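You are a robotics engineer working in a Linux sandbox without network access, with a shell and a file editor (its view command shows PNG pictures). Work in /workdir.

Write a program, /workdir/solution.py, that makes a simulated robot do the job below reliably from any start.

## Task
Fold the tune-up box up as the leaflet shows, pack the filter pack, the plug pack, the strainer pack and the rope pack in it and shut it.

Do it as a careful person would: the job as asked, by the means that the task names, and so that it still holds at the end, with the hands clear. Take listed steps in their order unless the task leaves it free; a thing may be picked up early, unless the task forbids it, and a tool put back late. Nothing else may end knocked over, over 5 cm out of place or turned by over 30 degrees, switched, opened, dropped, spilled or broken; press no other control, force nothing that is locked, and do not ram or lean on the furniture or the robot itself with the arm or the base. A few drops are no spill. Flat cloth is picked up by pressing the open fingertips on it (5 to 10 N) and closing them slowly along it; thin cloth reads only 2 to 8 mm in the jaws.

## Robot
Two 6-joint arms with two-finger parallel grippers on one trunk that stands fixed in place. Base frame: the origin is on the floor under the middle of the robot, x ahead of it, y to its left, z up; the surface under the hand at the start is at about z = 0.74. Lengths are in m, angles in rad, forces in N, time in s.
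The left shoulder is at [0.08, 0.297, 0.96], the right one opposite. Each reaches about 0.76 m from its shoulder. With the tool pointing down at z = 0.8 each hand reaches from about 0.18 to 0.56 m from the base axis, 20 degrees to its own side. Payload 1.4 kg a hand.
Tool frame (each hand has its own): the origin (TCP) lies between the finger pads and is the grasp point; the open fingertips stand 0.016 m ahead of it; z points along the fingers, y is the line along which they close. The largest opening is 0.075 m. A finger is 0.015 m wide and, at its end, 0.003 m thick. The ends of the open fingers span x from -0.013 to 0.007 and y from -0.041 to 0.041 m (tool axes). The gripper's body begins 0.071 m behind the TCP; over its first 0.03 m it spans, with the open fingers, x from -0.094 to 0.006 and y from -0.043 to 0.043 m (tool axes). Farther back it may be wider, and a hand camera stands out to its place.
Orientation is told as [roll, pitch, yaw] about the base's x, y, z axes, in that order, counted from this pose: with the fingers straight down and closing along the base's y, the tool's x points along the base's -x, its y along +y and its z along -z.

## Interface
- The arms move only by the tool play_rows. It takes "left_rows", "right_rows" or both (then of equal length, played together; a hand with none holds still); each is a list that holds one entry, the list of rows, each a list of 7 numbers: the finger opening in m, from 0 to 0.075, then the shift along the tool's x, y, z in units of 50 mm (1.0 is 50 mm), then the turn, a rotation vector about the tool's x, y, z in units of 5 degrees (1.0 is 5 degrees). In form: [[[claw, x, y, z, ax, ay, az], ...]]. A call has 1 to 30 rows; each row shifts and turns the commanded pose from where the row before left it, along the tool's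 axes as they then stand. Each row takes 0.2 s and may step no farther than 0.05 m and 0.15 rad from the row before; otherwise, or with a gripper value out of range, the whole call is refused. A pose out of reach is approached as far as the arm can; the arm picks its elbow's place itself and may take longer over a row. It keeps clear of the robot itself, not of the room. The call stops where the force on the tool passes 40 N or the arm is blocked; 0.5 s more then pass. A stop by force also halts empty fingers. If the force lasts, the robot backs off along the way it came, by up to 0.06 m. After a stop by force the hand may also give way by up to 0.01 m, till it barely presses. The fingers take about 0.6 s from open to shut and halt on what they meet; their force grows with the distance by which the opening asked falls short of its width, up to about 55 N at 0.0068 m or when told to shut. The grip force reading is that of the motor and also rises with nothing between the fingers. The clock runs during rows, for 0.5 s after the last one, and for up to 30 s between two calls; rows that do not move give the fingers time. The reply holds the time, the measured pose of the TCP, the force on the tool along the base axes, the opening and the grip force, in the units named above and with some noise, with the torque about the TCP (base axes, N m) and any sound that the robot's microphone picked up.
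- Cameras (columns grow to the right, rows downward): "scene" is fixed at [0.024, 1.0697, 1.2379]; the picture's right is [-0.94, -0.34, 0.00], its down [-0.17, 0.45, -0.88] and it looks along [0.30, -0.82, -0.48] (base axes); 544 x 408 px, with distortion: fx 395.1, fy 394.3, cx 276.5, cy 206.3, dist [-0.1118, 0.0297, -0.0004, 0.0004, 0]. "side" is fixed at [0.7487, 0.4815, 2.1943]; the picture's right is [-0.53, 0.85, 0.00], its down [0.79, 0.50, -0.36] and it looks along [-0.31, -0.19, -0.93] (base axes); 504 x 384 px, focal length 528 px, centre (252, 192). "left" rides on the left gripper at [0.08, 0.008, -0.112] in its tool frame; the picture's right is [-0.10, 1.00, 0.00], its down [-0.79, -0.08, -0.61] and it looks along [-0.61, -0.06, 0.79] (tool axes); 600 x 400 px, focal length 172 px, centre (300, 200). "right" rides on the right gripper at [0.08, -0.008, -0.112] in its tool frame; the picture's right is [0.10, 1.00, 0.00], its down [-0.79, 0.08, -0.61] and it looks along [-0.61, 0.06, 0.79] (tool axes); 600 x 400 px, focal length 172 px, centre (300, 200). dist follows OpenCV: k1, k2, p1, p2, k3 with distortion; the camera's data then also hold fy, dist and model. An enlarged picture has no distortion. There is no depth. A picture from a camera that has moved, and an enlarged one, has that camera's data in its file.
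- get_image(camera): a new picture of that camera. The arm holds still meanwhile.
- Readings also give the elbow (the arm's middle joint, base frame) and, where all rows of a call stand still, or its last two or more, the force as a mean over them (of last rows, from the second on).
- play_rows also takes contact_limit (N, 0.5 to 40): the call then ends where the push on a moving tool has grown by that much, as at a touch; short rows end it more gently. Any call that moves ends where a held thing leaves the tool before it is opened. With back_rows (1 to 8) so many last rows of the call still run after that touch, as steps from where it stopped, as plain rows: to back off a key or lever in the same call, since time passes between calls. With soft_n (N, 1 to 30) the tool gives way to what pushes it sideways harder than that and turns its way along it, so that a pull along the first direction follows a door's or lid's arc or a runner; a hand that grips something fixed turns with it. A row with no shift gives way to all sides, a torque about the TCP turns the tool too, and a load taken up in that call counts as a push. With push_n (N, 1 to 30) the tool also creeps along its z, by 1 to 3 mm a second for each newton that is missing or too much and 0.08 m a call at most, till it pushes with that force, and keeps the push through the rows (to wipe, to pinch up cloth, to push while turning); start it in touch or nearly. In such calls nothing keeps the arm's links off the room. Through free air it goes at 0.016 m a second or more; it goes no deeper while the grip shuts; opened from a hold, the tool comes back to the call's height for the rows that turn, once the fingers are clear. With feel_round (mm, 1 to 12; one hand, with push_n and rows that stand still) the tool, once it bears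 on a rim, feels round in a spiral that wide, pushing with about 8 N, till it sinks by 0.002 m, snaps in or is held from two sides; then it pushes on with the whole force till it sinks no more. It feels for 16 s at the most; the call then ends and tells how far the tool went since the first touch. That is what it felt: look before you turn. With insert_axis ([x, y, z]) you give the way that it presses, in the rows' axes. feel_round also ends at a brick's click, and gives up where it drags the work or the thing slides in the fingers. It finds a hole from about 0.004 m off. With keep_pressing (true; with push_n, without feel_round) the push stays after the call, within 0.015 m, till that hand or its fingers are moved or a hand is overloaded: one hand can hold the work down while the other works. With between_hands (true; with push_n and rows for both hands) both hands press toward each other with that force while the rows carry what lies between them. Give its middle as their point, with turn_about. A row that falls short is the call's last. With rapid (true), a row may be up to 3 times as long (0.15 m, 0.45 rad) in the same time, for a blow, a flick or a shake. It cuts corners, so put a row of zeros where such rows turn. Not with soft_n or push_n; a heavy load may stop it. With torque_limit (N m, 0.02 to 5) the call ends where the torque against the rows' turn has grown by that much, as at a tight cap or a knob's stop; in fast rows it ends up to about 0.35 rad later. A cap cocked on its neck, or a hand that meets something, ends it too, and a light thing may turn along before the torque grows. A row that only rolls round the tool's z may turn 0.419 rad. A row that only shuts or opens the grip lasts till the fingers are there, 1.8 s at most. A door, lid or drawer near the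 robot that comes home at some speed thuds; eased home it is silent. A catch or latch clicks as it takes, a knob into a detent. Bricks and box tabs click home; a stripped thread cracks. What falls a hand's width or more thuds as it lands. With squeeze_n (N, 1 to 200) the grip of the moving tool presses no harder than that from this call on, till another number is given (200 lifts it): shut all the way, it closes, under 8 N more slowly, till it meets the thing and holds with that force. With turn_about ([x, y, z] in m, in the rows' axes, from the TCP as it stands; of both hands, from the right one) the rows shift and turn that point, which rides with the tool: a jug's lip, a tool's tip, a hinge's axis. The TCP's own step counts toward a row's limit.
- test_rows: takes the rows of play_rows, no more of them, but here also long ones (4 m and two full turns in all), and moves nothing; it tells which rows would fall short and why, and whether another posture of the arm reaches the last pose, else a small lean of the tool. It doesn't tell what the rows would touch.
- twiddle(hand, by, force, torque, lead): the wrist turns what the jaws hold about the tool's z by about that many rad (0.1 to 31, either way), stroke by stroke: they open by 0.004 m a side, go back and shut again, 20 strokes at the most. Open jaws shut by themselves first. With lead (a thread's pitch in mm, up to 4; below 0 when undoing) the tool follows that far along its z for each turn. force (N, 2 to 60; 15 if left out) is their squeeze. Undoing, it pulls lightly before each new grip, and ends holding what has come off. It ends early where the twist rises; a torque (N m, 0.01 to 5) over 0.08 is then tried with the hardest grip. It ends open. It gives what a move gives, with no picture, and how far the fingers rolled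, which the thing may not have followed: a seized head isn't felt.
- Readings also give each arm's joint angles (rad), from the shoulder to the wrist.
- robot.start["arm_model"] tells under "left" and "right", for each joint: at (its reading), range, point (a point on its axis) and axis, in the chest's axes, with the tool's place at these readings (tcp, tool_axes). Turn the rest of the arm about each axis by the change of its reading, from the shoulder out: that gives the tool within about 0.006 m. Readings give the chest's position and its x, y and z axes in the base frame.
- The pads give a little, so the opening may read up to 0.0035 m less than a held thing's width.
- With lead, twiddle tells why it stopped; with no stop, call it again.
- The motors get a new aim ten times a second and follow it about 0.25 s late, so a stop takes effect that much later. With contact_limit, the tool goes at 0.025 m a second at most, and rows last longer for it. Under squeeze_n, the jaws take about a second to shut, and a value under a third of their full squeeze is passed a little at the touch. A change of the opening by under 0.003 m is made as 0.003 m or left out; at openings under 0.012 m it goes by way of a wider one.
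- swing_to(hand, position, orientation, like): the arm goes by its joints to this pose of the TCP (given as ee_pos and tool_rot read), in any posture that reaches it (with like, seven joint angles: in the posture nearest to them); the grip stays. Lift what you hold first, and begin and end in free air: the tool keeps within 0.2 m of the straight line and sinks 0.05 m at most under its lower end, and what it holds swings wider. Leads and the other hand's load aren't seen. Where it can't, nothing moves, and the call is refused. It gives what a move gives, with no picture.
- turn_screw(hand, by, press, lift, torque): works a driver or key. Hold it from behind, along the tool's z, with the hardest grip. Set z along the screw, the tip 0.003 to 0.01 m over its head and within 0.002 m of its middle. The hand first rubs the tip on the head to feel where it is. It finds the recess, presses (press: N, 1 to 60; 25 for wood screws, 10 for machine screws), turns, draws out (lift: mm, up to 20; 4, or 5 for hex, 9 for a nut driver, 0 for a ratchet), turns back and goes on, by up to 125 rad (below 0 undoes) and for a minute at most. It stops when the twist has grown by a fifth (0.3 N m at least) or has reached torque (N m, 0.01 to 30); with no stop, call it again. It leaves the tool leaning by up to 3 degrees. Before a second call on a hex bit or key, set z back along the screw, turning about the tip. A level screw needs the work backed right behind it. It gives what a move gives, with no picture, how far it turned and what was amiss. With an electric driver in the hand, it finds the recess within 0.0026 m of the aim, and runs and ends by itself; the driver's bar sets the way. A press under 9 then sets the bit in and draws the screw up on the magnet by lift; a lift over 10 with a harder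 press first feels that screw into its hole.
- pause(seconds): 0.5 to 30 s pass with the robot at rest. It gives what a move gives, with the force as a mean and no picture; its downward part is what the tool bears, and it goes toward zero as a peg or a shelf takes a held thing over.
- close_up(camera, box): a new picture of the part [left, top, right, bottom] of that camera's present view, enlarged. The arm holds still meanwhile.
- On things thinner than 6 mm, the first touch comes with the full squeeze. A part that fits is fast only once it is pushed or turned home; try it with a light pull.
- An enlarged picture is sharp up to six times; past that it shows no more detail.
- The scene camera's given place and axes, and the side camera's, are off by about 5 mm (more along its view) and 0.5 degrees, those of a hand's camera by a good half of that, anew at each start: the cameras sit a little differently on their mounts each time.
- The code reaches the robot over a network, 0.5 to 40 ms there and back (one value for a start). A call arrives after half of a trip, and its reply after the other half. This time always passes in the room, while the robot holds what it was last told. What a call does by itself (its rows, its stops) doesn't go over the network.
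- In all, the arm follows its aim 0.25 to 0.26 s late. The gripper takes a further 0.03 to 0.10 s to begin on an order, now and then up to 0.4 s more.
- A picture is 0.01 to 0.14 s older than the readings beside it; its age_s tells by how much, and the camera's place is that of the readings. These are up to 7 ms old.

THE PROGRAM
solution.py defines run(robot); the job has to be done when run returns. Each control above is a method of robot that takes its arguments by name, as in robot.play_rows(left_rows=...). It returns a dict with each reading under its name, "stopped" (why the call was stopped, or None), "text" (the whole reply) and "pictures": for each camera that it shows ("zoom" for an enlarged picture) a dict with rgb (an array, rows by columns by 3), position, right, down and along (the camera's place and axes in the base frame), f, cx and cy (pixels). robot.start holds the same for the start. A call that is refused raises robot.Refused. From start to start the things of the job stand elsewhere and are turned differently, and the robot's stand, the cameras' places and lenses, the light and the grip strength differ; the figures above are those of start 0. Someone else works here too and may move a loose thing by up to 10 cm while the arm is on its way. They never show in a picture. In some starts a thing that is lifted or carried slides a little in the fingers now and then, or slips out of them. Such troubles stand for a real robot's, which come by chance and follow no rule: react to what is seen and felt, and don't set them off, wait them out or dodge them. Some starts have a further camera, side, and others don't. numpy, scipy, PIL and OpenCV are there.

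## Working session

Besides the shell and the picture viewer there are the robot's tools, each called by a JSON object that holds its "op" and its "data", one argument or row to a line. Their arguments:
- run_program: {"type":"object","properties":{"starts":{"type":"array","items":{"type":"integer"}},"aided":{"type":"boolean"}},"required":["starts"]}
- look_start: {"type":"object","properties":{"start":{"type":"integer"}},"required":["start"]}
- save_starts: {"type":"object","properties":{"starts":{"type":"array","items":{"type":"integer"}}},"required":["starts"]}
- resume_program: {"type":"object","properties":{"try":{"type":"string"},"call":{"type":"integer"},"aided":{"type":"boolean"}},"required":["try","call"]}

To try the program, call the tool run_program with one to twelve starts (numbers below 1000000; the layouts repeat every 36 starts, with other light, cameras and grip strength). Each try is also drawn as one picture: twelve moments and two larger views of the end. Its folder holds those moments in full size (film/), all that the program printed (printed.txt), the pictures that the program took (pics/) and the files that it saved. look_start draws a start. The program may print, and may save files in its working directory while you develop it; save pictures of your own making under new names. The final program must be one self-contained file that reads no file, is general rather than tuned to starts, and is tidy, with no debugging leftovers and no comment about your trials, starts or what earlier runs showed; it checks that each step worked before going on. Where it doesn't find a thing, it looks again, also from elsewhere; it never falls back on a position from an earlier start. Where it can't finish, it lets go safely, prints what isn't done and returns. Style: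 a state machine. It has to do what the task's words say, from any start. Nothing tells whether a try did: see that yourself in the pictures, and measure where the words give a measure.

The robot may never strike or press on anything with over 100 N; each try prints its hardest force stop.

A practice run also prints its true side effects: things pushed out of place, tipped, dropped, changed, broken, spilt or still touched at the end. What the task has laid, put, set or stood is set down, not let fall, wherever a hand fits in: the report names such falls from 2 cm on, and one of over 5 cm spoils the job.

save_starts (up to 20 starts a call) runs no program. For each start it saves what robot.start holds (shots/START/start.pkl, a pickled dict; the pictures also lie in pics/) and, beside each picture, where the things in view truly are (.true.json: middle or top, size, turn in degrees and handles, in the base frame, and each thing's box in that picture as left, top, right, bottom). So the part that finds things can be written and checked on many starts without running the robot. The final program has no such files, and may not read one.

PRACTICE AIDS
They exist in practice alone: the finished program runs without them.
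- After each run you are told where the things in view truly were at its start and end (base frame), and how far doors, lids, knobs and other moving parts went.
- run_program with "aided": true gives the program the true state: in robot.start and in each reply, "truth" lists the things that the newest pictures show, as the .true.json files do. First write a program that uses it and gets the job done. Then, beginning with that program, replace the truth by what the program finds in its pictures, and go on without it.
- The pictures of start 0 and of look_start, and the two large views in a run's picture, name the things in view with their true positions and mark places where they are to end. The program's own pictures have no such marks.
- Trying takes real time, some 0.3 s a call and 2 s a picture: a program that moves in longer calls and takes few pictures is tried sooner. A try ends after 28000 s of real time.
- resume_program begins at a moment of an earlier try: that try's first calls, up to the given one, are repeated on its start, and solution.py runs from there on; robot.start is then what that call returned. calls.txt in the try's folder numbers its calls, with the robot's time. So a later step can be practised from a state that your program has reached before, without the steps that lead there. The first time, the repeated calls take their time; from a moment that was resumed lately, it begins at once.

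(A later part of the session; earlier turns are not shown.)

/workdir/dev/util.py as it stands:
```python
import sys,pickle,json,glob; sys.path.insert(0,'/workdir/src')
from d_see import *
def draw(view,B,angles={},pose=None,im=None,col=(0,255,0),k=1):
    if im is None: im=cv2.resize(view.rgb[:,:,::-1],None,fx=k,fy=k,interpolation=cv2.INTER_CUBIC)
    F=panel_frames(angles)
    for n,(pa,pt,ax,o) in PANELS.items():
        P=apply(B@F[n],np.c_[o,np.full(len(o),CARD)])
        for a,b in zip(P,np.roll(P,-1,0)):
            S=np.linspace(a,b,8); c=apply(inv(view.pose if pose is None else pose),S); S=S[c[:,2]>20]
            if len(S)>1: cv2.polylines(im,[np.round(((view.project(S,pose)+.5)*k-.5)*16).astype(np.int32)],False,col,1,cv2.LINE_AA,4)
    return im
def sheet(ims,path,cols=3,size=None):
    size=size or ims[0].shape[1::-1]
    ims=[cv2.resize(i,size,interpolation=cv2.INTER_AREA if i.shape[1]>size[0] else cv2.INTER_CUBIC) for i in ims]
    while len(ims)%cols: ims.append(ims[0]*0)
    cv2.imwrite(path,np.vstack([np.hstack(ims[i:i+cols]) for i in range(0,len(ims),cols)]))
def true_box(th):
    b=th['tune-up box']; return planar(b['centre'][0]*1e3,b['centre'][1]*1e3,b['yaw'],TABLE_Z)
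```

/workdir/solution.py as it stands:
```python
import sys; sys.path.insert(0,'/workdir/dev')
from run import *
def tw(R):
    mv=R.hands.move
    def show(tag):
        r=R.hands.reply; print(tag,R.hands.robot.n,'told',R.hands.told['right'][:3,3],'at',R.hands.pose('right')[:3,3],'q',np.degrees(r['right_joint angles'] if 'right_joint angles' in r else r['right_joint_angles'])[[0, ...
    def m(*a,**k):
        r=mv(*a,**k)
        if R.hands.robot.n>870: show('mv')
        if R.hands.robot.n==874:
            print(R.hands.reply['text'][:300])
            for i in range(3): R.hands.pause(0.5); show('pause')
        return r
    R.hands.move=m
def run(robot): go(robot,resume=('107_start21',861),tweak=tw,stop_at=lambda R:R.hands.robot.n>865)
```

```bash
cd /workdir; cat src/j_job.py; cat dev/run.py
```

```text
from i_pack import *


# ---------------------------------------------------------------- the job

WORKPLACE = [(400, 50, 0)]
EARS = ("near back ear", "far back ear", "near front ear", "far front ear")
LID_FOLDS = (("far wing", 82, WORKPLACE), ("flap", 44, WORKPLACE), ("near wing", 82, [(360, 0, 0), (460, -25, 20)]))
ROCKING_PLACE = (380, 10, 0)
PACKING_PLACE = (390, -25, 0)
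MOST_TROUBLES = 25


class Job(Packer):
    """The state machine. Each state checks its own result, does one thing toward it, and names the next state."""

    def __init__(self, robot):
        super().__init__(robot)
        self.state = "survey"
        self.tries = {}
        self.learnt = set()

    def attempt(self, what, most):
        self.tries[what] = self.tries.get(what, 0) + 1
        if self.tries[what] > most:
            raise GiveUp(f"can't {what}")

    def angle(self, crease):
        angles = self.estimate.angles()
        return angles[crease] + angles["inner"] * (crease == "ridge")

    def fold(self, crease, liked, hands=HANDS):
        self.attempt("fold the " + crease, 14)
        self.bend(self.settle(lambda: self.plan_straddle(crease, hands), liked))

    def learn_hands(self):
        for hand in HANDS:
            if hand not in self.learnt and self.learn_fingertips(hand):
                self.learnt.add(hand)

    def find_lost_packs(self):
        """Looks at the loose packs again, and searches for those whose places aren't known."""
        self.spot_packs("scene", [name for name in PACK_SIZES if name in self.things])
        lost = [name for name in PACK_SIZES if self.pose_of(name) is None and not (self.held and self.held[1] == name)]
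        for name in lost:
            self.attempt(f"find the {name} pack", 5)
        self.find_packs(lost)

    def survey(self):
        self.attempt("find the things", 3)
        self.find_box()
        self.find_leaflet()
        self.spot_packs("scene", PACK_SIZES, 30.0)
        for hand in HANDS:
            self.learn_arm(hand)
        self.learn_hands()
        self.find_table_edges()
        self.find_lost_packs()
        return "make_room"

    def make_room(self):
        """Moves the packs out of the way of the folding."""
        names = [name for name in PACK_SIZES if name in self.things and self.is_in_the_way(name, self.pose_of(name))]
        names.sort(key=lambda name: self.pose_of(name)[1, 3])
        if self.held:
            self.set_down(self.parking_places(self.held[1]), in_box=False)
        elif not self.take_any(names, self.parking_places) and not self.fetch_any(names):
            return "raise_sides"
        return "make_room"

    def take_any(self, names, goals_for):
        for name in names:
            with contextlib.suppress(NoRoom):
                way = self.plan_taking(name, goals_for(name))
                self.attempt(f"carry the {name} pack", 10)
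                self.take(name, *way)
                return True
        return False

    def fetch_any(self, names):
        for name in names:
            with contextlib.suppress(NoRoom):
                way = self.plan_fetching(name)
                self.attempt(f"fetch the {name} pack", 6)
                self.fetch(name, *way)
                return True
        return False

    def raise_sides(self):
        flat = [side for side in SIDES[::-1] if self.angle(side) < 76]
        if not flat:
            self.learn_hands()
            return "turn_ears"
        if any(self.angle(side) > 60 for side in SIDES):
            self.fold(flat[0], WORKPLACE if flat[0] == "far side" else [(400, 50, 20), (400, 50, -20)])
            return "raise_sides"
        for side in sorted(flat, key=self.angle, reverse=True):
            with contextlib.suppress(NoRoom):
                self.fold(side, WORKPLACE)
                return "raise_sides"
        self.attempt("draw the blank nearer", 4)
        self.pull_in()
        return "raise_sides"

    def turn_ears(self):
        ear = next((ear for ear in EARS if self.angle(ear) < 68), None)
        if ear is None:
            return "roll_front_wall"
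        self.attempt(f"turn the {ear} in", 4)
        if "back" in ear:
            self.turn_back_ear(ear, *self.settle(lambda: self.plan_back_ear(ear), WORKPLACE))
        else:
            self.turn_front_ear(ear, *self.settle(lambda: self.plan_front_ear(ear), WORKPLACE))
        return "turn_ears"

    def roll_front_wall(self):
        """The inner wall is first creased a little, so that a fingertip gets under it."""
        if self.firm:
            return "raise_back_wall"
        if self.angle("ridge") < 14 and self.angle("front") < FLAT:
            self.fold("ridge", WORKPLACE, ("left",))
        else:
            hold = self.settle(self.plan_front, WORKPLACE)
            self.attempt("lock the front wall", 5)
            self.roll_front(hold)
        return "roll_front_wall"

    def raise_back_wall(self):
        """The tray is tipped up over the back crease, and rests there propped on the lid."""
        if self.tilt() > 20:
            return "fold_lid_edges"
        try:
            way = self.settle(lambda: self.plan_rock((93, 43), (22, 27)), [ROCKING_PLACE])
        except NoRoom:
            way = self.settle(lambda: self.plan_rock((88, 41), (27, 33)), [ROCKING_PLACE])
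        self.attempt("raise the back wall", 6)
        self.rock(*way)
        return "raise_back_wall"

    def fold_lid_edges(self):
        """With the tray tipped up, the lid lies on the table, where its wings and flap can be folded."""
        for crease, least, liked in LID_FOLDS:
            if self.angle(crease) < least:
                if self.estimate.lying_on != "back":
                    return "raise_back_wall"
                self.fold(crease, liked)
                return "fold_lid_edges"
        return "set_tray_down"

    def set_tray_down(self):
        if self.estimate.lying_on == "floor":
            self.settle(self.plan_packing, [PACKING_PLACE])
            return "pack"
        way = self.settle(lambda: self.plan_rock((0,), (27, 35)), [ROCKING_PLACE])
        self.attempt("set the tray down", 4)
        self.rock(*way)
        return "set_tray_down"

    def pack(self):
        names = [name for name in PACK_SIZES if not self.is_seated(name)]
        if not names:
            return "shut_lid"
        if self.held:
            try:
                self.set_down(self.seats(self.held[1]), in_box=True)
            except NoRoom:
                self.set_down(self.parking_places(self.held[1]), in_box=False)
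        elif not (self.take_any(names[:1], self.seats) or self.take_any(names[:1], self.parking_places)
                  or self.fetch_any(names[:1]) or self.take_any(names[1:], self.seats) or self.fetch_any(names[1:])):
            raise NoRoom(f"no way to the {names[0]} pack")
        return "pack"

    def shut_lid(self):
        ways = self.settle(self.plan_shutting, [PACKING_PLACE])
        self.attempt("shut the lid", 4)
        self.shut(*ways)
        return "check_lid"

    def check_lid(self):
        for hand in HANDS[::-1]:
            self.park(hand)
        self.hands.pause(15)
        self.disturbed("back", "lid")
        self.refind_box([self.overview(130), *map(self.view, HANDS)])
        return "done" if self.angle("back") > 80 and self.angle("back") + self.angle("lid") > 172 else "shut_lid"

    def let_go(self):
        """Frees the hands, except from a pack that is still held, and takes them up and away."""
        if not self.holds_pack():
            self.held = None
        for hand in HANDS:
            if self.where(hand)[2, 3] < TABLE_Z + 130:
                with contextlib.suppress(Trouble):
                    self.lift_off(hand, 70, gap=None if self.carries(hand) else min(OPEN, self.hands.gap(hand) + 22))
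        for hand in HANDS:
            if not self.carries(hand):
                self.park(hand)

    def recover(self):
        """Lets go, and finds the box and the packs anew."""
        self.let_go()
        if self.state != "survey":
            self.disturbed()
            self.refind_box([self.overview(130), *map(self.view, HANDS)])
            self.find_lost_packs()

    def give_up(self, reason):
        with contextlib.suppress(Trouble):
            self.let_go()
            if self.held:
                self.set_down(self.parking_places(self.held[1]), in_box=False)
                self.let_go()
        print(f"Not done: stopped at '{self.state.replace('_', ' ')}' ({reason}).")

    def run(self):
        troubled = False
        while self.state != "done":
            try:
                if troubled:
                    self.attempt("get over the troubles", MOST_TROUBLES)
                    self.recover()
                    troubled = False
                self.state = self.step()
            except Trouble as trouble:
                print(f"{self.state}: {trouble}")
                troubled = True
            except GiveUp as reason:
                self.give_up(reason)
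                return
        print("The box is folded, packed and shut.")

    def step(self):
        return getattr(self, self.state)()


def run(robot):
    Job(robot).run()
"""Development wrapper: logs, saves views and states. solution.py: from run import *"""
import sys; sys.path.insert(0,'/workdir/src'); sys.path.insert(0,'/workdir/dev')
import builtins,pickle,os,copy,time,glob
def ints(v): return ','.join(str(int(round(x))) for x in v)
builtins.ints=ints
from j_job import *
from util import draw,sheet,true_box
np.set_printoptions(precision=1,suppress=True,linewidth=200)
NAMES={'left side':'near side','right side':'far side','left front ear':'near front ear','right front ear':'far front ear','left back ear':'near back ear','right back ear':'far back ear','front wall':'front','wall top':'ridge','inner wall':'inner','back wall':'back','lid':'lid','lid flap':'flap','left lid wing':'near wing','right lid wing':'far wing'}
SHORT={'near side':'nS','far side':'fS','near front ear':'nFE','far front ear':'fFE','near back ear':'nBE','far back ear':'fBE','front':'F','ridge':'R','inner':'I','back':'B','lid':'L','flap':'T','near wing':'nW','far wing':'fW'}
def true_angles(reply): return {NAMES[t['name'][12:]]:t['now'] for t in reply.get('truth',[]) if t['name'][12:] in NAMES}
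def tthing(reply,name='tune-up box'): return next((t for t in reply.get('truth',[]) if t['name']==name),None)
class Counting:
    def __init__(s,r): s.r=r; s.n=0; s.start=r.start; s.Refused=r.Refused; s.last=r.start
    def __getattr__(s,k):
        f=getattr(s.r,k)
        if not callable(f): return f
        def g(**a): s.n+=1; s.last=f(**a); return s.last
        return g
class Dev(Job):
    """Everything goes to log.txt; only lines that matter are printed."""
    stop_at=None; keep_views=True; verbose=False
    def __init__(s,robot):
        if 'left_ee_pos' not in robot.start: robot.start=robot.pause(seconds=0.5)
        super().__init__(Counting(robot)); s.ang={}; s.shown={}; s.k=0; s.tb=None; s.logf=open('log.txt','w')
        mv=s.hands.move
        def loud(*a,**k):
            r=mv(*a,**k)
            if r: s.note('#   !! '+r[:40]+r[52:90],*a[0])
            elif s.verbose: s.note('#    .',*a[0])
            return r
        s.hands.move=loud
    def truth(s):
        r=s.hands.robot.last; s.ang.update(true_angles(r)); s.tb=tthing(r) or s.tb
    def note(s,text,*hands):
        s.truth(); r=s.hands.reply; out=f"[{s.hands.robot.n}] {r['time']:.0f}s {text.lstrip('#')}"
        new=[k for k in CREASES if k in s.ang and abs(s.ang[k]-s.shown.get(k,0))>1.5]; s.shown.update({k:s.ang[k] for k in new})
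        if new: out+=' {'+' '.join(f'{SHORT[k]}={s.ang[k]:.0f}' for k in new)+'}'
        if s.tb:
            b=np.array([s.tb['centre'][0]*1e3,s.tb['centre'][1]*1e3,s.tb['yaw']]); d=b-getattr(s,'b0',b)
            if np.abs(d).max()>1.5 or not hasattr(s,'b0'): s.b0=b; out+=f' <moved {ints(d)}>'
        for h in hands:
            T=inv(s.estimate.box())@s.where(h); Bx=s.estimate.box()[:3,:3]
            out+=f" | {h[0]} {ints(apply(T,(1,0,TIP)))} F={ints(Bx.T@s.hands.force(h))} g={s.hands.gap(h):.1f}/{r[h+'_grip_force']:.0f}N"
        if hands and r.get('heard'): out+=f" heard={r['heard']}"
        s.logf.write(out+'\n'); s.logf.flush()
    def view(s,cam,around=None):
        v=super().view(cam,around); s.truth(); s.k+=1; v.k=s.k; v.truth=s.hands.robot.last.get('truth')
        return v
    def dump(s,views,tag):
        if not s.keep_views: return
        vs=[]
        for v in views:
            w=copy.copy(v); w.hsv=w.card=w.warm=None; w.rgb=cv2.imencode('.png',v.rgb)[1]; w.hidden=np.packbits(v.hidden>.5); w.robot=np.packbits(v.robot>0); w.box=np.packbits(v.box>0); vs.append(w)
        pickle.dump(dict(views=vs,est=s.estimate,unsure=s.unsure,things=s.things,packed=s.packed,ang=s.ang,box=s.tb),open(f'{tag}{views[-1].k:03d}.pkl','wb'))
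    def fit_box(s,views,span,turn):
        s.dump(views,'v'); u=set(s.unsure); ok=super().fit_box(views,span,turn); E=s.estimate; a=E.angles(); b=s.tb
        off=[f"{SHORT[k]}={a[k]:.0f}"+(f"/{s.ang[k]:.0f}" if k in s.ang else '') for k in CREASES if k in u or (k in s.ang and abs(a[k]-s.ang[k])>6)]
        err=E.x[E.part['place']]-[b['centre'][0]*1e3,b['centre'][1]*1e3,b['yaw']] if b and E.lying_on=='floor' else None
        s.note(f"#   v{views[-1].k} at {ints(E.x[E.part['place']])} {' '.join(off)}"+(f" ERR {ints(err)}" if err is not None and (np.abs(err)>(7,7,2)).any() else ''))
        return ok
    def sight(s,view,name,doubt):
        s.dump([view],'p'); ok=super().sight(view,name,doubt); t=tthing({'truth':view.truth or []},name+' pack')
        if ok and t: P=s.pose_of(name); s.note(f"#   p{view.k} {name} off by {ints(P[:2,3]-np.array(t['centre'][:2])*1e3)} {wrap(heading(P[:,0])-t['yaw'],180):.0f}")
        return ok
    def see_held(s,hand,name,grasp):
        g=super().see_held(hand,name,grasp); return g
    def note_edges(s,views): s.dump(views,'e')
    def find_table_edges(s):
        super().find_table_edges(); s.note('edges '+' '.join(f'{o:.0f}/{heading(n):.1f}' for n,o in s.edges))
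    def recover(s):
        s.note('RECOVER '+s.why); super().recover()
    why=''
    def step(s):
        s.save()
        if s.stop_at and s.stop_at(s): raise SystemExit
        s.note('== '+s.state); t=time.process_time()
        try: return super().step()
        except Trouble as e: s.why=str(e); raise
    SAVED=('estimate','things','packed','gains','unsure','firm','calm','edges','held','state','tries','learnt','ang','k')
    def save(s):
        d={k:getattr(s,k) for k in s.SAVED}; d['hands']=(s.hands.told,s.hands.grip); d['pics']={k:dict(p,rgb=np.zeros_like(p['rgb'])[:,:,:1].repeat(3,2)) for k,p in s.hands.robot.start['pictures'].items()}
        import gzip; pickle.dump(d,gzip.open(f's{s.hands.robot.n:04d}.pkl','wb',1))
    def load(s,run,n):
        import gzip; d=pickle.load(gzip.open(glob.glob(f'/workdir/runs/{run if "_" in run else run+"_start*"}/s{n:04d}.pkl')[0],'rb'))
        s.hands.told,s.hands.grip=d.pop('hands')
        for k,p in d.pop('pics').items(): s.hands.robot.start.setdefault('pictures',{})[k]=p
        s.__dict__.update(d); s.hands.robot.n+=n
def go(robot,resume=None,stop_at=None,tweak=None):
    R=Dev(robot); R.stop_at=stop_at
    if resume: R.load(*resume)
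    if tweak: tweak(R)
    try: R.run()
    except SystemExit: pass
    finally: R.note('END '+R.state); print('END',R.state,R.hands.robot.n)
    return R
def load_views(path):
    d=pickle.load(open(path,'rb'))
    for v in d['views']:
        v.rgb=cv2.imdecode(v.rgb,1); h,w=v.rgb.shape[:2]
        v.hidden=np.unpackbits(v.hidden)[:h*w].reshape(h,w).astype(np.float32); v.robot=np.unpackbits(v.robot)[:h*w].reshape(h,w)
        if hasattr(v,'box'): v.box=np.unpackbits(v.box)[:h*w].reshape(h,w)
        v.hsv=cv2.cvtColor(cv2.GaussianBlur(v.rgb.astype(np.float32)/255,(0,0),0.6),cv2.COLOR_RGB2HSV).transpose(2,0,1)
        v.card=card_likeness(v.rgb); v.warm=v.rgb[...,0].astype(np.float32)-v.rgb[...,2]
    return d
```

```bash
cd /workdir; sed -n 1,300p src/g_fold.py
```

```text
from f_zeyes import *


# ---------------------------------------------------------------- folding

TIP_POINT = np.array([1.0, 0.0, TIP])
TIP_CORNERS = cuboid((-6, 6), (-3, 3), (0,))
EVERYTHING = ("table", *PANELS)
FLAT = 6.0
STEEP = 39.0
HOVER = 6.0
EAR_PEAK = 148.0
FORK_ANGLE = 85.0
ARMS_APART = 20.0
BACK_AT_REST = 39.0
LOCKED = {"front": 90, "ridge": 80, "inner": 99, "near side": 90, "far side": 90, "near front ear": 90, "far front ear": 90}
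SIDES = ("near side", "far side")
STATIONS = list(itertools.product(range(320, 521, 20), range(-50, 151, 25), range(-30, 31, 10)))

# The inner fingertip's way round the front crease: its place and its push (inward, upward), the hand's outward
# lean and its opening. It spirals inward, so that the front wall stays short of upright and doesn't crush the ears.
FRONT_SWEEP = ((-124, 4, 0, 0, 35, 0), (-107, 3, 2, 0, 35, 0), (-100, 18, 2, 0, 35, 0), (-88, 38, 2, 0, 35, 0),
               (-72, 59, 2, 0, 35, 10), (-43, 82, 2, 0, 35, 30), (-10, 94, 2, -1, 35, 48), (20, 93, 1.5, -2, 35, 56),
               (37, 80, 0.5, -4, 30, 60), (42, 64, 0, -6, 22, 60), (39, 52, -1, -7, 15, 54), (35, 42, -2, -7, 9, 48),
               (30, 33, -3, -6, 4, 42), (23, 25, -3, -4, 0, 34), (13, 19, -2, -2, 0, 21))
PALM_EDGE = np.array([-94.0, 0.0, -71.0])


def outward_of(crease):
    """The way from a crease to its panel's free edge, in the flat blank."""
    return np.cross(Z, PANELS[crease][2])


def width_of(crease):
    _, point, _, outline = PANELS[crease]
    return 58.3 if crease == "ridge" else ((outline - point[:2]) @ outward_of(crease)[:2]).max()


def spot_on(crease, along, out):
    """A point of the flat blank's underside, so far along a crease and out from it."""
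    _, point, axis, _ = PANELS[crease]
    return (point + along * np.abs(axis) + out * outward_of(crease)) * (1, 1, 0)


class Straddle:
    """Open fingers astride a crease: the inner one stands on the flat card, the outer one beyond the free edge."""

    def __init__(self, estimate, hand, crease, along, side, pitch):
        self.estimate, self.hand, self.crease = estimate, hand, crease
        self.along, self.side, self.pitch = along, side, pitch
        self.place()

    def place(self):
        """Lays out the inner fingertip's spot: by the crease for a low panel, else as far from it as may be."""
        parent, _, axis, _ = PANELS[self.crease]
        F = self.estimate.frames()[parent]
        angles = self.estimate.angles()
        self.angle = angles[self.crease] + angles["inner"] * (self.crease == "ridge")
        self.width = width_of(self.crease)
        span = self.width * cosd(0.88 * self.angle) + 5.5
        self.inset = 7.0 if self.angle < FLAT else 4.0 if self.angle < STEEP else min(0.85 * self.width, OPEN - span)
        self.gap = span + self.inset if self.angle < STEEP else OPEN
        self.point = apply(F, spot_on(self.crease, self.along, -self.inset) + CARD * Z)
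        self.axis, self.out = F[:3, :3] @ axis, F[:3, :3] @ outward_of(self.crease)
        self.upright = aim(-Z, self.side * self.axis) @ rot(Y, self.pitch)
        self.outer_point = self.point + self.gap * self.out

    def inner_tip(self, gap):
        x = np.interp(self.pitch, (-5, 5), (-5, 7))
        return np.array([x, -np.sign(self.upright[:, 1] @ self.out) * gap / 2, TIP])

    def pose(self, roll, gap=None, height=0.0):
        return tip_pose(rot(self.axis, roll) @ self.upright, self.point + height * Z, self.inner_tip(gap or self.gap))

    def stand_at(self, T, gap):
        """Takes over the spot where the inner fingertip really stands."""
        self.point = apply(T, self.inner_tip(gap))

    def stuck_gap(self, roll, first_roll=0.0):
        """The opening at a roll, while the free edge keeps the place on the outer pad that it had at first."""
        across = self.width * sind(self.angle - first_roll) + self.inset * (sind(roll) - sind(first_roll)) - CARD
        return self.inset * cosd(roll) + math.sqrt(max(self.width ** 2 - across ** 2, 0))


class Folder(Eyes):
    # -- choosing postures

    def low_panels(self):
        """The table and the panels that lie on it."""
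        return ["table"] + [name for name, slab in zip(PANELS, panel_slabs(self.estimate.frames()))
                            if slab[:, 2].max() < TABLE_Z + 14]

    def floor_holds(self, hand, spots, blocks):
        """Ways to hold the floor down with closed fingers, each as (ease, cost, pose)."""
        box, low, holds = self.estimate.box(), self.low_panels(), []
        for (cost, spot), (tilt, R) in itertools.product(spots, leanings((0, 15, 28))):
            if R[1, 2] * side_of(hand) < 0.01 and self.inland(apply(box, (*spot, 0))) > 15:
                T = tip_pose(R, apply(box, (*spot, CARD)), TIP_POINT)
                holds.append((self.ease(hand, [T], 0, low, blocks), cost + 0.12 * tilt, T))
        return holds

    def plan_together(self, hand, jobs, holds, what):
        """Picks a hold for the other hand and, for each job, one of its ways (ease, cost, balls, details)."""
        jobs = [[way for way in ways if way[0] >= 0] for ways in jobs]
        rated = []
        for ease, cost, T in sorted((hold for hold in holds if hold[0] >= 0), key=lambda hold: hold[1] - hold[0])[:60]:
            holder = coarse_balls(other(hand), T, 0)
            picks = []
            for ways in jobs:
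                rooms = [min(ease, way[0], ball_gap(way[2], holder) - 12) for way in ways]
                picks.append(max(((room - way[1] if room >= 0 else -99.0, way[3]) for room, way in zip(rooms, ways)),
                                 key=lambda pick: pick[0], default=(-99.0, None)))
            rated.append((min(score for score, _ in picks) - cost, (T, [details for _, details in picks])))
        return self.best(rated, what)

    def way_through(self, hand, poses, gaps, touched, blocks, cost, details):
        ease = self.ease(hand, poses, max(gaps), touched, blocks)
        balls = np.vstack([coarse_balls(hand, T, gap) for T, gap in zip(poses, gaps)]) if ease >= 0 else None
        return ease, cost, balls, details

    # -- holding the blank down

    def press(self, hand, R, point, force, **options):
        """Turns the tool about the point where it touches, and presses down there."""
        T = tip_pose(R, apply(self.where(hand), point), point)
        return self.go(hand, self.pushing(hand, T, -force * Z, point), **{"speed": 60.0, "settle": 1, **options})

    def bear_down(self, hand, T, force, point=TIP_POINT, within=1.5):
        """Sets a point of the fingers down at a pose, feels the touch and presses."""
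        self.home_in(hand, shift(0, 0, HOVER + 4) @ T, within=within)
        free = np.clip(self.hands.force(hand)[2], 0, 4)
        for depth in (-3, 0, 3, 6, 9):
            self.go(hand, shift(0, 0, -depth) @ T, speed=25, settle=1)
            if self.hands.force(hand)[2] > 4.5 + free:
                break
        else:
            raise Trouble("the fingers found nothing to press on")
        self.note(f"#touched {depth}", hand)
        self.press(hand, T[:3, :3], point, force + 0.3 * (force - self.hands.force(hand)[2]))
        self.note("#pressed", hand)

    def hold_down(self, hand, T):
        self.bear_down(hand, self.hover_over(hand, T, 60, 0), 17, within=4)
        self.note("#hold", hand)

    def lift_off(self, hand, height=60.0, gap=None):
        """Stops pressing, opens if asked to, and rises from where the hand really is."""
        T = shift(0, 0, 3) @ self.where(hand)
        self.go(hand, T, speed=120, settle=1)
        if gap is not None:
            self.hands.set_grip(hand, gap, squeeze_n=200)
        self.rise(hand, height)

    # -- folding a panel up with one hand

    def plan_straddle(self, crease, hands=HANDS):
        blocks, rated = self.blocks(), []
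        middle, span = (237, 25) if "wing" in crease else (0, 20 if crease == "ridge" else 50)
        for hand, side, pitch, along in itertools.product(hands, (-1, 1), (-20, -10, 0, 10, 20), (-span, 0, span)):
            p = Straddle(self.estimate, hand, crease, middle + along, side, pitch)
            if self.inland(p.point) > 12 and (p.angle >= FLAT or abs(self.inland(p.outer_point)) > 10):
                poses = [p.pose(-3, height=40), p.pose(-3, height=-8), p.pose(43, 62), p.pose(37, 13)]
                detour = apart(self.where(hand), p.pose(0))[1]
                rated.append((self.ease(hand, poses, OPEN, EVERYTHING, blocks, 20) - 0.25 * abs(pitch) - 0.02 * abs(along)
                              - 0.03 * detour, p))
        return self.best(rated, "fold the " + crease)

    def roll_through(self, p, stages, force, grip=None, **options):
        """Takes the hand through (roll, opening) stages while its inner fingertip keeps pressing."""
        p.stand_at(self.where(p.hand), self.hands.gap(p.hand))
        aims = [self.pushing(p.hand, p.pose(roll, gap), -force * Z, p.inner_tip(gap)) for roll, gap in stages]
        self.go(p.hand, *aims, grip=grip or [gap for _, gap in stages], **{"speed": 45.0, "turn": 20.0, **options})
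        self.note(f"#roll {stages[-1][0]}", p.hand)

    def level(self, p):
        """Rolls a hand that stands on its outer fingertip until the inner one bears most of the load."""
        aimed, middle = self.aimed(p.hand), apply(self.where(p.hand), p.inner_tip(0))
        for roll in np.arange(0.4, 6, 0.4):
            if np.dot(self.hands.reply[p.hand + "_wrist_torque"], p.axis) < 0:
                return
            self.go(p.hand, turn_about(middle, p.axis, roll) @ aimed, settle=1)
            self.note(f"#level {roll:.1f} lever {1000 * np.dot(self.hands.reply[p.hand + '_wrist_torque'], p.axis) / self.hands.force(p.hand)[2]:.0f}")

    def prise(self, p):
        """Stands the outer finger on the table, squeezes the edge of a flat panel and rolls it up."""
        self.bear_down(p.hand, p.pose(-4.5), 22, p.inner_tip(-p.gap))
        self.level(p)
        missing = np.clip(22 - self.hands.force(p.hand)[2], 0, 9)
        self.go(p.hand, self.pushing(p.hand, self.aimed(p.hand), -missing * Z, p.inner_tip(0)), settle=1)
        self.go(p.hand, grip=p.width - 3, settle=3, squeeze_n=13)
        self.note("#shut", p.hand)
        if self.hands.gap(p.hand) > p.width - 1.5:
            self.roll_up(p, 0.0)

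    def lever(self, p):
        """Takes a panel by its edge, which stands clear of the table or juts out over it."""
        roll = 0.0 if p.angle >= FLAT else -9.0
        self.bear_down(p.hand, p.pose(roll), 20, p.inner_tip(p.gap))
        self.roll_through(p, [(roll, p.stuck_gap(roll, roll))], 20, grip=0.55 * p.width, settle=3, squeeze_n=10)
        self.roll_up(p, roll)

    def roll_up(self, p, first_roll):
        """Rolls a panel up by its edge, which sticks to the outer finger, while the inner one is wedged in the crease.

        The wrist sinks from a roll of about ten degrees on, and the joints' friction then eats part of the push."""
        p.stand_at(self.where(p.hand), self.hands.gap(p.hand))
        extra = 0.0
        for roll in (roll for roll in (-3, 5, 10, 15, 20, 26, 33, 40) if roll > first_roll):
            force, gap = np.interp(roll, (5, 12), (22, 27)), min(self.hands.gap(p.hand), p.stuck_gap(roll, first_roll))
            push = -(force + extra) * Z - 3 * p.out
            self.go(p.hand, self.pushing(p.hand, p.pose(roll, gap), push, p.inner_tip(gap)), grip=0.55 * p.width,
                    squeeze_n=15, speed=45, turn=14)
            extra = np.clip(extra + np.clip(0.7 * (force - self.hands.force(p.hand)[2]), -5, 4), -6, 9)
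            self.note(f"#roll {roll}", p.hand)
        self.hands.pause(5)
        self.roll_through(p, [(39, self.hands.gap(p.hand) + 8)], 0, squeeze_n=200, settle=1)
        self.go(p.hand, self.where(p.hand) @ shift(0, 0, -25), speed=100)

    def clamp(self, p, fully):
        """Bends a raised panel over with the outer finger: to a right angle, or as far as it goes."""
        roll = 35.0 if fully else 16.0
        self.bear_down(p.hand, p.pose(0), 16, p.inner_tip(OPEN))
        parallel = p.inset * cosd(roll) + 5
        self.roll_through(p, [(0, 66), (9, 54), (min(roll, 18), 0.5 * (54 + parallel))], 16, squeeze_n=14)
        if fully:
            self.roll_through(p, [(roll, parallel)], 15)
            self.roll_through(p, [(roll, 13)], 15)
        self.hands.pause(10)
        self.note("held", p.hand)
        self.roll_through(p, [(roll, 48), (12, 68)], 8, squeeze_n=200)

    def bend(self, p):
        """One go at bending a panel farther over."""
        self.park(other(p.hand))
        self.travel(p.hand, p.pose(0, height=65), grip=p.gap)
        self.look(p.hand)
        p.place()
        self.hands.set_grip(p.hand, p.gap, squeeze_n=200)
        self.disturbed(p.crease)
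        if p.angle >= STEEP:
            self.clamp(p, fully=p.crease != "flap")
        elif p.angle >= FLAT or self.inland(p.outer_point) < 0:
            self.lever(p)
        else:
            self.prise(p)
        self.go(p.hand, shift(0, 0, 25) @ self.where(p.hand), p.pose(0, OPEN, 70), grip=OPEN, speed=100, settle=1,
                squeeze_n=200)
        self.rebase(p.hand)
        self.look(p.hand)

    # -- moving the blank

    def take_wall(self, hand, grasp, gap, squeeze):
        """Grips a wall by its faces, at a pose given relative to the floor."""
        self.travel(hand, self.estimate.frames()["floor"] @ grasp @ shift(0, 0, -45), grip=gap)
        self.look(hand)
        self.home_in(hand, self.estimate.frames()["floor"] @ grasp, within=2)
        self.hands.set_grip(hand, 0, squeeze_n=squeeze)
        self.note("#gripped", hand)
        if not 1.2 < self.hands.gap(hand) < 14:
            raise Trouble("the fingers missed the wall")

    def fits(self, place):
        """Whether the blank, as it is folded now, could lie at a place."""
        move = place @ inv(self.estimate.box())
        frames = self.estimate.frames()
        edges = apply(move, edge_points(frames))
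        middles = [apply(move @ frames[name], point) for name, point in (("back", (0, 110, 0)), (self.estimate.lying_on, (0, 0, 0)))]
        return (min(map(self.inland, middles)) > 75
                and Blocks({**TRUNK, **self.things}).gaps(np.c_[edges, np.full(len(edges), 8.0)]).min() > 0)

    def plan_drag(self, goal):
        """Picks a hand and its grasp on a raised side wall, relative to the floor."""
        box, floor, angles, rated = self.estimate.box(), self.estimate.frames()["floor"], self.estimate.angles(), []
        if not all(self.fits(blend(box, goal, s)) for s in (1, 0.75, 0.5, 0.3)):
            raise NoRoom("something is in the blank's way")
        blocks, upright = self.blocks(), floor[:3, :3].T @ box[:3, :3]
        walls = [wall for wall in SIDES if angles[wall] > 60]
        for hand, wall, along, side, pitch in itertools.product(HANDS, walls, (-40, 0, 40), (-1, 1), (-20, 0, 20)):
            point = apply(panel_frames(angles)[wall], spot_on(wall, along, 28) + CARD / 2 * Z)
            grasp = tip_pose(upright @ aim(-Z, side * Y) @ rot(Y, pitch), point, TIP_POINT)
            poses = [floor @ grasp @ shift(0, 0, -45), floor @ grasp]
            ease = min(self.ease(hand, poses, 30, [*SIDES, *self.low_panels()], blocks),
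                       *(self.joint_room(hand, blend(box, goal, s) @ inv(box) @ floor @ grasp) - 5 for s in (0.5, 1)))
            rated.append((ease - 0.1 * abs(pitch) - 5 * (hand == "right") if ease >= 0 else -99, (hand, grasp)))
        return self.best(rated, "take hold of the blank")

    def drag(self, goal):
        """Takes a raised side wall by its faces and slides the blank to a new place."""
        hand, grasp = self.plan_drag(goal)
        self.park(other(hand))
        self.take_wall(hand, grasp, 36, 25)
        box = self.estimate.box()
        grasp = inv(box) @ self.where(hand)
        self.disturbed(*(SIDES if self.estimate.angles()["front"] < 60 else ()), drift=8)
        self.go(hand, *[blend(box, goal, s) @ grasp for s in np.linspace(0, 1, 6)[1:]], speed=90, turn=20, settle=2)
        self.note("dragged", hand)
        self.estimate.move_box(self.where(hand) @ inv(grasp))
        self.go(hand, self.where(hand), grip=30, settle=2, squeeze_n=200)
        self.go(hand, self.where(hand) @ shift(0, 0, -60), speed=120, settle=1)
```

```bash
cd /workdir; sed -n 300,600p src/g_fold.py
```

```text
        self.go(hand, self.where(hand) @ shift(0, 0, -60), speed=120, settle=1)
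        self.rebase(hand)
        self.look(hand)

    def settle(self, plan, liked):
        """Returns a plan for a step. If there is none here, the blank is first moved to a place that has one,
        as near as may be to one of the liked places (x, y, yaw)."""
        try:
            return plan()
        except NoRoom:
            here = self.estimate.box()
        places = sorted(STATIONS, key=lambda place: min(np.linalg.norm(np.subtract(place, p) / (20, 45, 10)) for p in liked))
        places = (place for place in (planar(*p, TABLE_Z) for p in places) if self.fits(place))
        for place in itertools.islice(places, 24):
            try:
                self.plan_drag(place)
                self.estimate.move_box(place)
                self.fussiness = 2.0
                plan()
            except NoRoom:
                continue
            finally:
                self.estimate.move_box(here)
                self.fussiness = 0.0
            self.drag(place)
            return plan()
        raise NoRoom("there is no place on the table for this step")

    def stroke(self, hand, T, way, force):
        """Sets the closed fingertips down at a pose and draws them along, pressing lightly."""
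        self.home_in(hand, shift(0, 0, HOVER) @ T, within=2)
        aims = [self.pushing(hand, shift(s * way) @ T, -force * Z, TIP_POINT) for s in np.linspace(0, 1, 5)]
        self.go(hand, aims[0], speed=25, settle=1)
        self.note("pressed", hand)
        self.go(hand, *aims[1:], speed=50, settle=1)
        self.note("pulled", hand)
        self.lift_off(hand)

    def pull_in(self):
        """Stands the fingertips on the table behind the flat blank and draws it nearer by its edge."""
        box, blocks, rated = self.estimate.box(), self.blocks(), []
        length = min(max(box[0, 3] - 425, 40), self.inland(box[:3, 3]) - 125)
        way, spot = -(length + 12) * box[:3, 0], np.array([166.0, 70.0, 0.0])
        if length < 15 or not self.fits(shift(way) @ box):
            raise NoRoom("no room to draw the blank nearer")
        inward = heading(arm_base("left") - apply(box, spot))
        for tilt, camera in itertools.product(range(0, 61, 6), (0, -25, 25)):
            T = tip_pose(leaning(tilt, inward, inward + camera), apply(box, spot), (7, 0, TIP))
            poses = [shift(0, 0, 50) @ T, T, shift(way) @ T]
            rated.append((self.ease("left", poses, 0, EVERYTHING, blocks, 6) - 0.1 * tilt - 0.02 * abs(camera), inv(box) @ T))
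        T = self.best(rated, "reach behind the blank")
        self.park("right")
        self.travel("left", shift(0, 0, 50) @ box @ T, grip=0)
        self.look("left")
        self.stroke("left", self.estimate.box() @ T, way, 5)
        self.estimate.move_box(shift(way * length / (length + 12)) @ self.estimate.box())
        self.disturbed(drift=15)
        self.look("left")

    # -- turning the ears in

    def touching(self, R, angles, panel, spot):
        """The pose in which the closed fingers touch a panel's outer face at a spot, or else its free edge."""
        F = self.estimate.frames(changes=angles)[panel]
        normal = -F[:3, 2]
        T = tip_pose(R, apply(F, spot) - normal * (TIP_CORNERS @ R.T @ normal).min(), TIP_POINT)
        away = normal if normal[2] > 0.5 else unit(normal * (1, 1, 0))
        slab = Blocks({panel: panel_block(panel, F)})
        balls = finger_balls(T, 0)
        step = 0.0
        while (depth := -slab.gaps(balls + np.r_[step * away, 0])[0]) > 0.5:
            step += depth
        return shift(step * away) @ T

    def ear_pose(self, ear, R, angle):
        side = PANELS[ear][0]
        spot = spot_on(ear, np.sign(PANELS[side][1][0]) * 120, 45)
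        return self.touching(R, {ear: angle, side: FORK_ANGLE}, ear, spot)

    def fork_poses(self, side, end):
        """Poses in which the fingers stand on the floor at one end of a side wall, with the wall between them."""
        _, point, axis, _ = PANELS[side]
        for along, camera, pitch in itertools.product((36, 48, 60), (-1, 1), (-32, -22, -12, 0, 12, 22, 32)):
            R = rot(axis, FORK_ANGLE - 90) @ aim(-Z, camera * Y) @ rot(Y, pitch)
            tip = (np.interp(pitch, (-5, 5), (-5, 7)), 0, TIP)
            yield 0.1 * abs(pitch), self.estimate.box() @ tip_pose(R, (point[0], end * along, CARD), tip)

    def ear_ways(self, hand, ear):
        """Tool orientations to push an ear with."""
        side, angles, ways = PANELS[ear][0], (-20, 0, 35, 70, 110, EAR_PEAK), []
        blocks = [self.blocks({ear: max(a, 0), side: FORK_ANGLE}) for a in angles]
        touched = [ear, *self.low_panels()]
        for tilt, R in leanings((0, 14, 26)):
            if posture(hand, self.ear_pose(ear, R, 90))[1] > 5:
                poses = [self.ear_pose(ear, R, a) for a in angles]
                ways.append(self.way_through(hand, poses, [0] * len(poses), touched, blocks, 0.1 * tilt, R))
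        return ways

    def hover_over(self, hand, T, height, grip):
        """Goes above a pose on the box and looks; returns the pose, corrected by what was seen."""
        on_box = inv(self.estimate.box()) @ T
        self.travel(hand, shift(0, 0, height) @ T, grip=grip)
        self.look(hand)
        return self.estimate.box() @ on_box

    def fork(self, hand, T):
        """Keeps a side wall upright between the fingers and presses the blank down."""
        T = self.hover_over(hand, T, 72, 36)
        self.go(hand, shift(0, 0, 20) @ T, shift(0, 0, HOVER) @ T, grip=[36, 24], speed=70)
        self.hands.set_grip(hand, 5)
        self.bear_down(hand, T, 17, within=4)
        self.note("#fork", hand)

    def push_ear(self, hand, ear, R):
        self.hover_over(hand, self.ear_pose(ear, R, self.estimate.angles()[ear] - 22), 50, 0)
        self.disturbed(ear, PANELS[ear][0])
        poses = [self.ear_pose(ear, R, a) for a in np.linspace(self.estimate.angles()[ear] - 22, EAR_PEAK, 9)]
        self.go(hand, *poses, speed=70, settle=1)
        self.note("peak", hand)
        self.hands.pause(8)
        back = [self.ear_pose(ear, R, a) for a in np.linspace(EAR_PEAK, 60, 4)[1:]]
        self.go(hand, *back, shift(0, 0, 50) @ back[-1], speed=100)

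    def plan_back_ear(self, ear):
        side, touched = PANELS[ear][0], [PANELS[ear][0], *self.low_panels()]
        blocks = self.blocks({ear: EAR_PEAK, side: FORK_ANGLE})
        holds = [(self.ease("right", [T, shift(0, 0, 50) @ T], 30, touched, blocks), cost, T)
                 for cost, T in self.fork_poses(side, -1) if self.inland(apply(T, TIP_POINT)) > 4]
        ways = self.ear_ways("left", ear) if any(hold[0] >= 0 for hold in holds) else []
        return self.plan_together("left", [ways], holds, "turn the " + ear + " in")

    def turn_back_ear(self, ear, hold, turns):
        """The right hand keeps the side wall from tipping in, which would jam the ear on the card below."""
        self.park("left")
        self.fork("right", hold)
        self.push_ear("left", ear, turns[0])
        self.lift_off("right", 70, gap=30)
        self.look("left")

    def plan_front_ear(self, ear):
        spots = [(0.04 * abs(u) + 0.04 * (60 - v), (u, v)) for u in (-35, 0, 35) for v in (20, 50)]
        ways = self.ear_ways("right", ear)
        holds = self.floor_holds("left", spots, self.blocks({ear: 140})) if any(way[0] >= 0 for way in ways) else []
        return self.plan_together("right", [ways], holds, "turn the " + ear + " in")

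    def turn_front_ear(self, ear, hold, turns):
        """The back ears now prop the side walls, so the left hand only holds the floor."""
        self.park("right")
        self.hold_down("left", hold)
        self.push_ear("right", ear, turns[0])
        self.lift_off("left", 70)
        self.look("right")

    # -- rolling the front wall over

    def front_path(self):
        """Stages (pose, opening, push) in which the inner fingertip raises the front wall and wraps the inner wall
        round the ears, while the outer finger comes to back the front wall."""
        box = self.estimate.box()
        return [(box @ tip_pose(rot(X, lean) @ aim(-Z, -X), (-40, w - 86.6, z), (1, gap / 2, TIP)), gap, box[:3, 1:3] @ push)
                for w, z, *push, lean, gap in FRONT_SWEEP]

    def palm_on_ridge(self):
        """The pose in which the fingers enclose the front wall and the palm's edge rests on it."""
        return self.estimate.box() @ tip_pose(rot(Y, 24) @ aim(-Z, -X), (68, -83.3, 57), PALM_EDGE)

    def plan_front(self):
        touched = ["front", "ridge", "inner", "near front ear", "far front ear", *self.low_panels()]
        blocks = self.blocks({"front": 90, "ridge": 90, "inner": 90})
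        poses, gaps, _ = zip(*self.front_path())
        ease, cost, balls, _ = self.way_through("right", poses, gaps, touched, blocks, 0.0, None)
        if ease >= 0:
            ease = min(ease, self.joint_room("right", shift(0, 10, -10) @ self.palm_on_ridge()) - 16 - self.fussiness)
            balls = np.vstack([balls, coarse_balls("right", self.palm_on_ridge(), 13)]) + (0, 0, 0, 10)
        spots = [(0.1 * abs(u + 35), (u, v)) for u in (-35, -10) for v in (35, 55)]
        return self.plan_together("right", [[(ease, cost, balls, None)]], self.floor_holds("left", spots, blocks),
                                  "roll the front wall over")[0]

    def sweep(self, path):
        """Follows the stages, makes up for the wrist giving way inward, and holds back where the load grows high."""
        hand, inward, aside, lowest = "right", self.estimate.box()[:3, 1], 0.0, -np.inf
        for T, gap, push in path:
            tip = (1, gap / 2, TIP)
            aimed = shift(aside * inward) @ self.pushing(hand, T, push, tip)
            aimed[2, 3] = max(aimed[2, 3], lowest)
            self.go(hand, aimed, grip=gap, settle=1, speed=50, turn=20, squeeze_n=20)
            self.note(f"sweep {aside:.0f} {ints(apply(inv(self.estimate.box()) @ self.where(hand), tip) + (0, 86.6, 0))}", hand)
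            aside = np.clip(aside + 0.6 * (apply(T, tip) - apply(self.where(hand), tip)) @ inward, -10, 0)
            lowest = aimed[2, 3] - (30 - self.hands.force(hand)[2]) / 1.5

    def lock_front(self):
        """Presses the ridge down with the palm and works the inner wall to and fro until its tabs click in."""
        hand = "right"
        self.hands.set_grip(hand, 0, squeeze_n=25)
        self.note("shut", hand)
        self.hands.set_grip(hand, 13, squeeze_n=200)
        T, inward = self.palm_on_ridge(), self.estimate.box()[:3, 1]
        T = shift(inward * ((apply(self.where(hand), TIP_POINT) - apply(T, TIP_POINT)) @ inward)) @ T
        self.go(hand, shift(0, 0, 8) @ T, speed=40, turn=15, settle=1)
        for depth in (0, 4, 8, 12):
            self.go(hand, shift(0, 0, -depth) @ T, speed=25, settle=1)
            self.note(f"down {depth}", hand)
            if self.hands.heard_click or self.hands.force(hand)[2] > 14:
                break
        for force in (22, 26, 28, 30, 30, 32):
            for act in (lambda: self.press(hand, T[:3, :3], PALM_EDGE, force),
                        lambda: self.hands.set_grip(hand, 0, squeeze_n=30),
                        lambda: self.hands.set_grip(hand, 13, squeeze_n=200)):
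                if self.hands.heard_click:
                    return
                act()
                self.note("work", hand)

    def roll_front(self, hold):
        """The wall counts as locked if the tabs clicked in and it is then seen to stay upright."""
        self.park("right")
        self.hold_down("left", hold)
        self.travel("right", shift(0, 0, 50) @ self.front_path()[0][0], grip=0)
        self.look("right")
        path = self.front_path()
        self.disturbed("front", "ridge")
        self.hands.heard_click = False
        self.home_in("right", path[0][0], within=2)
        self.sweep(path[1:])
        self.lock_front()
        if self.hands.heard_click:
            self.assume(LOCKED, 1.0)
            self.unsure = {"front"}
        self.go("right", shift(0, 0, 10) @ self.where("right"), grip=16, speed=60, squeeze_n=200)
        self.go("right", shift(0, 0, 10) @ self.front_path()[-1][0], speed=60, turn=20)
        self.lift_off("right", 60, gap=30 if self.hands.heard_click else 16)
        self.lift_off("left", 70)
        self.look("left")
        if self.hands.heard_click and self.estimate.angles()["front"] > 80:
            self.assume(LOCKED, 0.5)
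            self.firm = set(LOCKED)

    # -- folding the back wall up, with the lid on the table

    def tilt(self):
        return self.estimate.angles()["back"] if self.estimate.lying_on == "back" else 0.0

    def tipped(self, tilt):
        return {"lying on": "back", "back": tilt}

    def plan_rock(self, tilts, heights):
        """Picks a grasp on a side wall, with the fingertips at one of the heights, that can follow the tilts."""
        stages, rated = (self.tilt(), *tilts), []
        floors = [self.estimate.frames(changes=self.tipped(tilt))["floor"] for tilt in stages]
        blocks = [self.blocks(self.tipped(tilt)) for tilt in (stages[0], *stages, stages[-1])]
        for u, v, z, side, pitch in itertools.product((-96.5, 96.5), (-25, 0, 25), heights, (-1, 1), range(0, 41, 4)):
            grasp = tip_pose(aim(-Z, side * Y) @ rot(Y, side * pitch), (u, v, z), TIP_POINT)
            poses = [F @ grasp for F in floors]
            poses = [poses[0] @ shift(0, 0, -45), *poses, poses[-1] @ shift(0, 0, -45)]
            rated.append((self.ease("left", poses, 20, SIDES, blocks, 4) - 0.4 * z, (grasp, tilts)))
        return self.best(rated, "tip the tray")

    def rock(self, grasp, tilts):
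        """Takes the tray by a side wall and tips it about the back crease.

        At low tilts the crease is kept just off the table, since pressing it down would twist the wall in the fingers."""
        hand = "left"
        self.park(other(hand))
        self.take_wall(hand, grasp, 30, 200)
        grasp = inv(self.estimate.frames()["floor"]) @ self.where(hand)
        pivot = apply(inv(grasp), PANELS["back"][1])
        self.disturbed(drift=8)
        for a, b in zip((self.tilt(), *tilts), tilts):
            floors = [shift(0, 0, np.interp(t, (0, 6, 40, 70), (2, 8, 8, 0))) @ self.estimate.frames(changes=self.tipped(t))["floor"]
                      for t in np.linspace(a, b, 2 + int(abs(b - a) / 6))]
            self.go(hand, *[self.pushing(hand, F @ grasp, -2 * Z, pivot) for F in floors], speed=60, turn=18, settle=2)
            self.note(f"tilt {b}", hand)
            if self.hands.gap(hand) < 1:
                self.disturbed("back")
                raise Trouble("the wall slipped out of the fingers")
            if b > a:
                self.estimate.lying_on = "back"
                self.assume({"back": BACK_AT_REST}, 6.0)
                self.hands.pause(10)
        self.go(hand, self.where(hand), grip=30, settle=2, squeeze_n=200)
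        self.note("opened", hand)
        self.go(hand, self.where(hand) @ shift(0, 0, -45), speed=100)
        self.rebase(hand)
        if tilts[-1] <= 0:
            self.estimate.lying_on = "floor"
            self.disturbed("back")
        self.look(hand)
```

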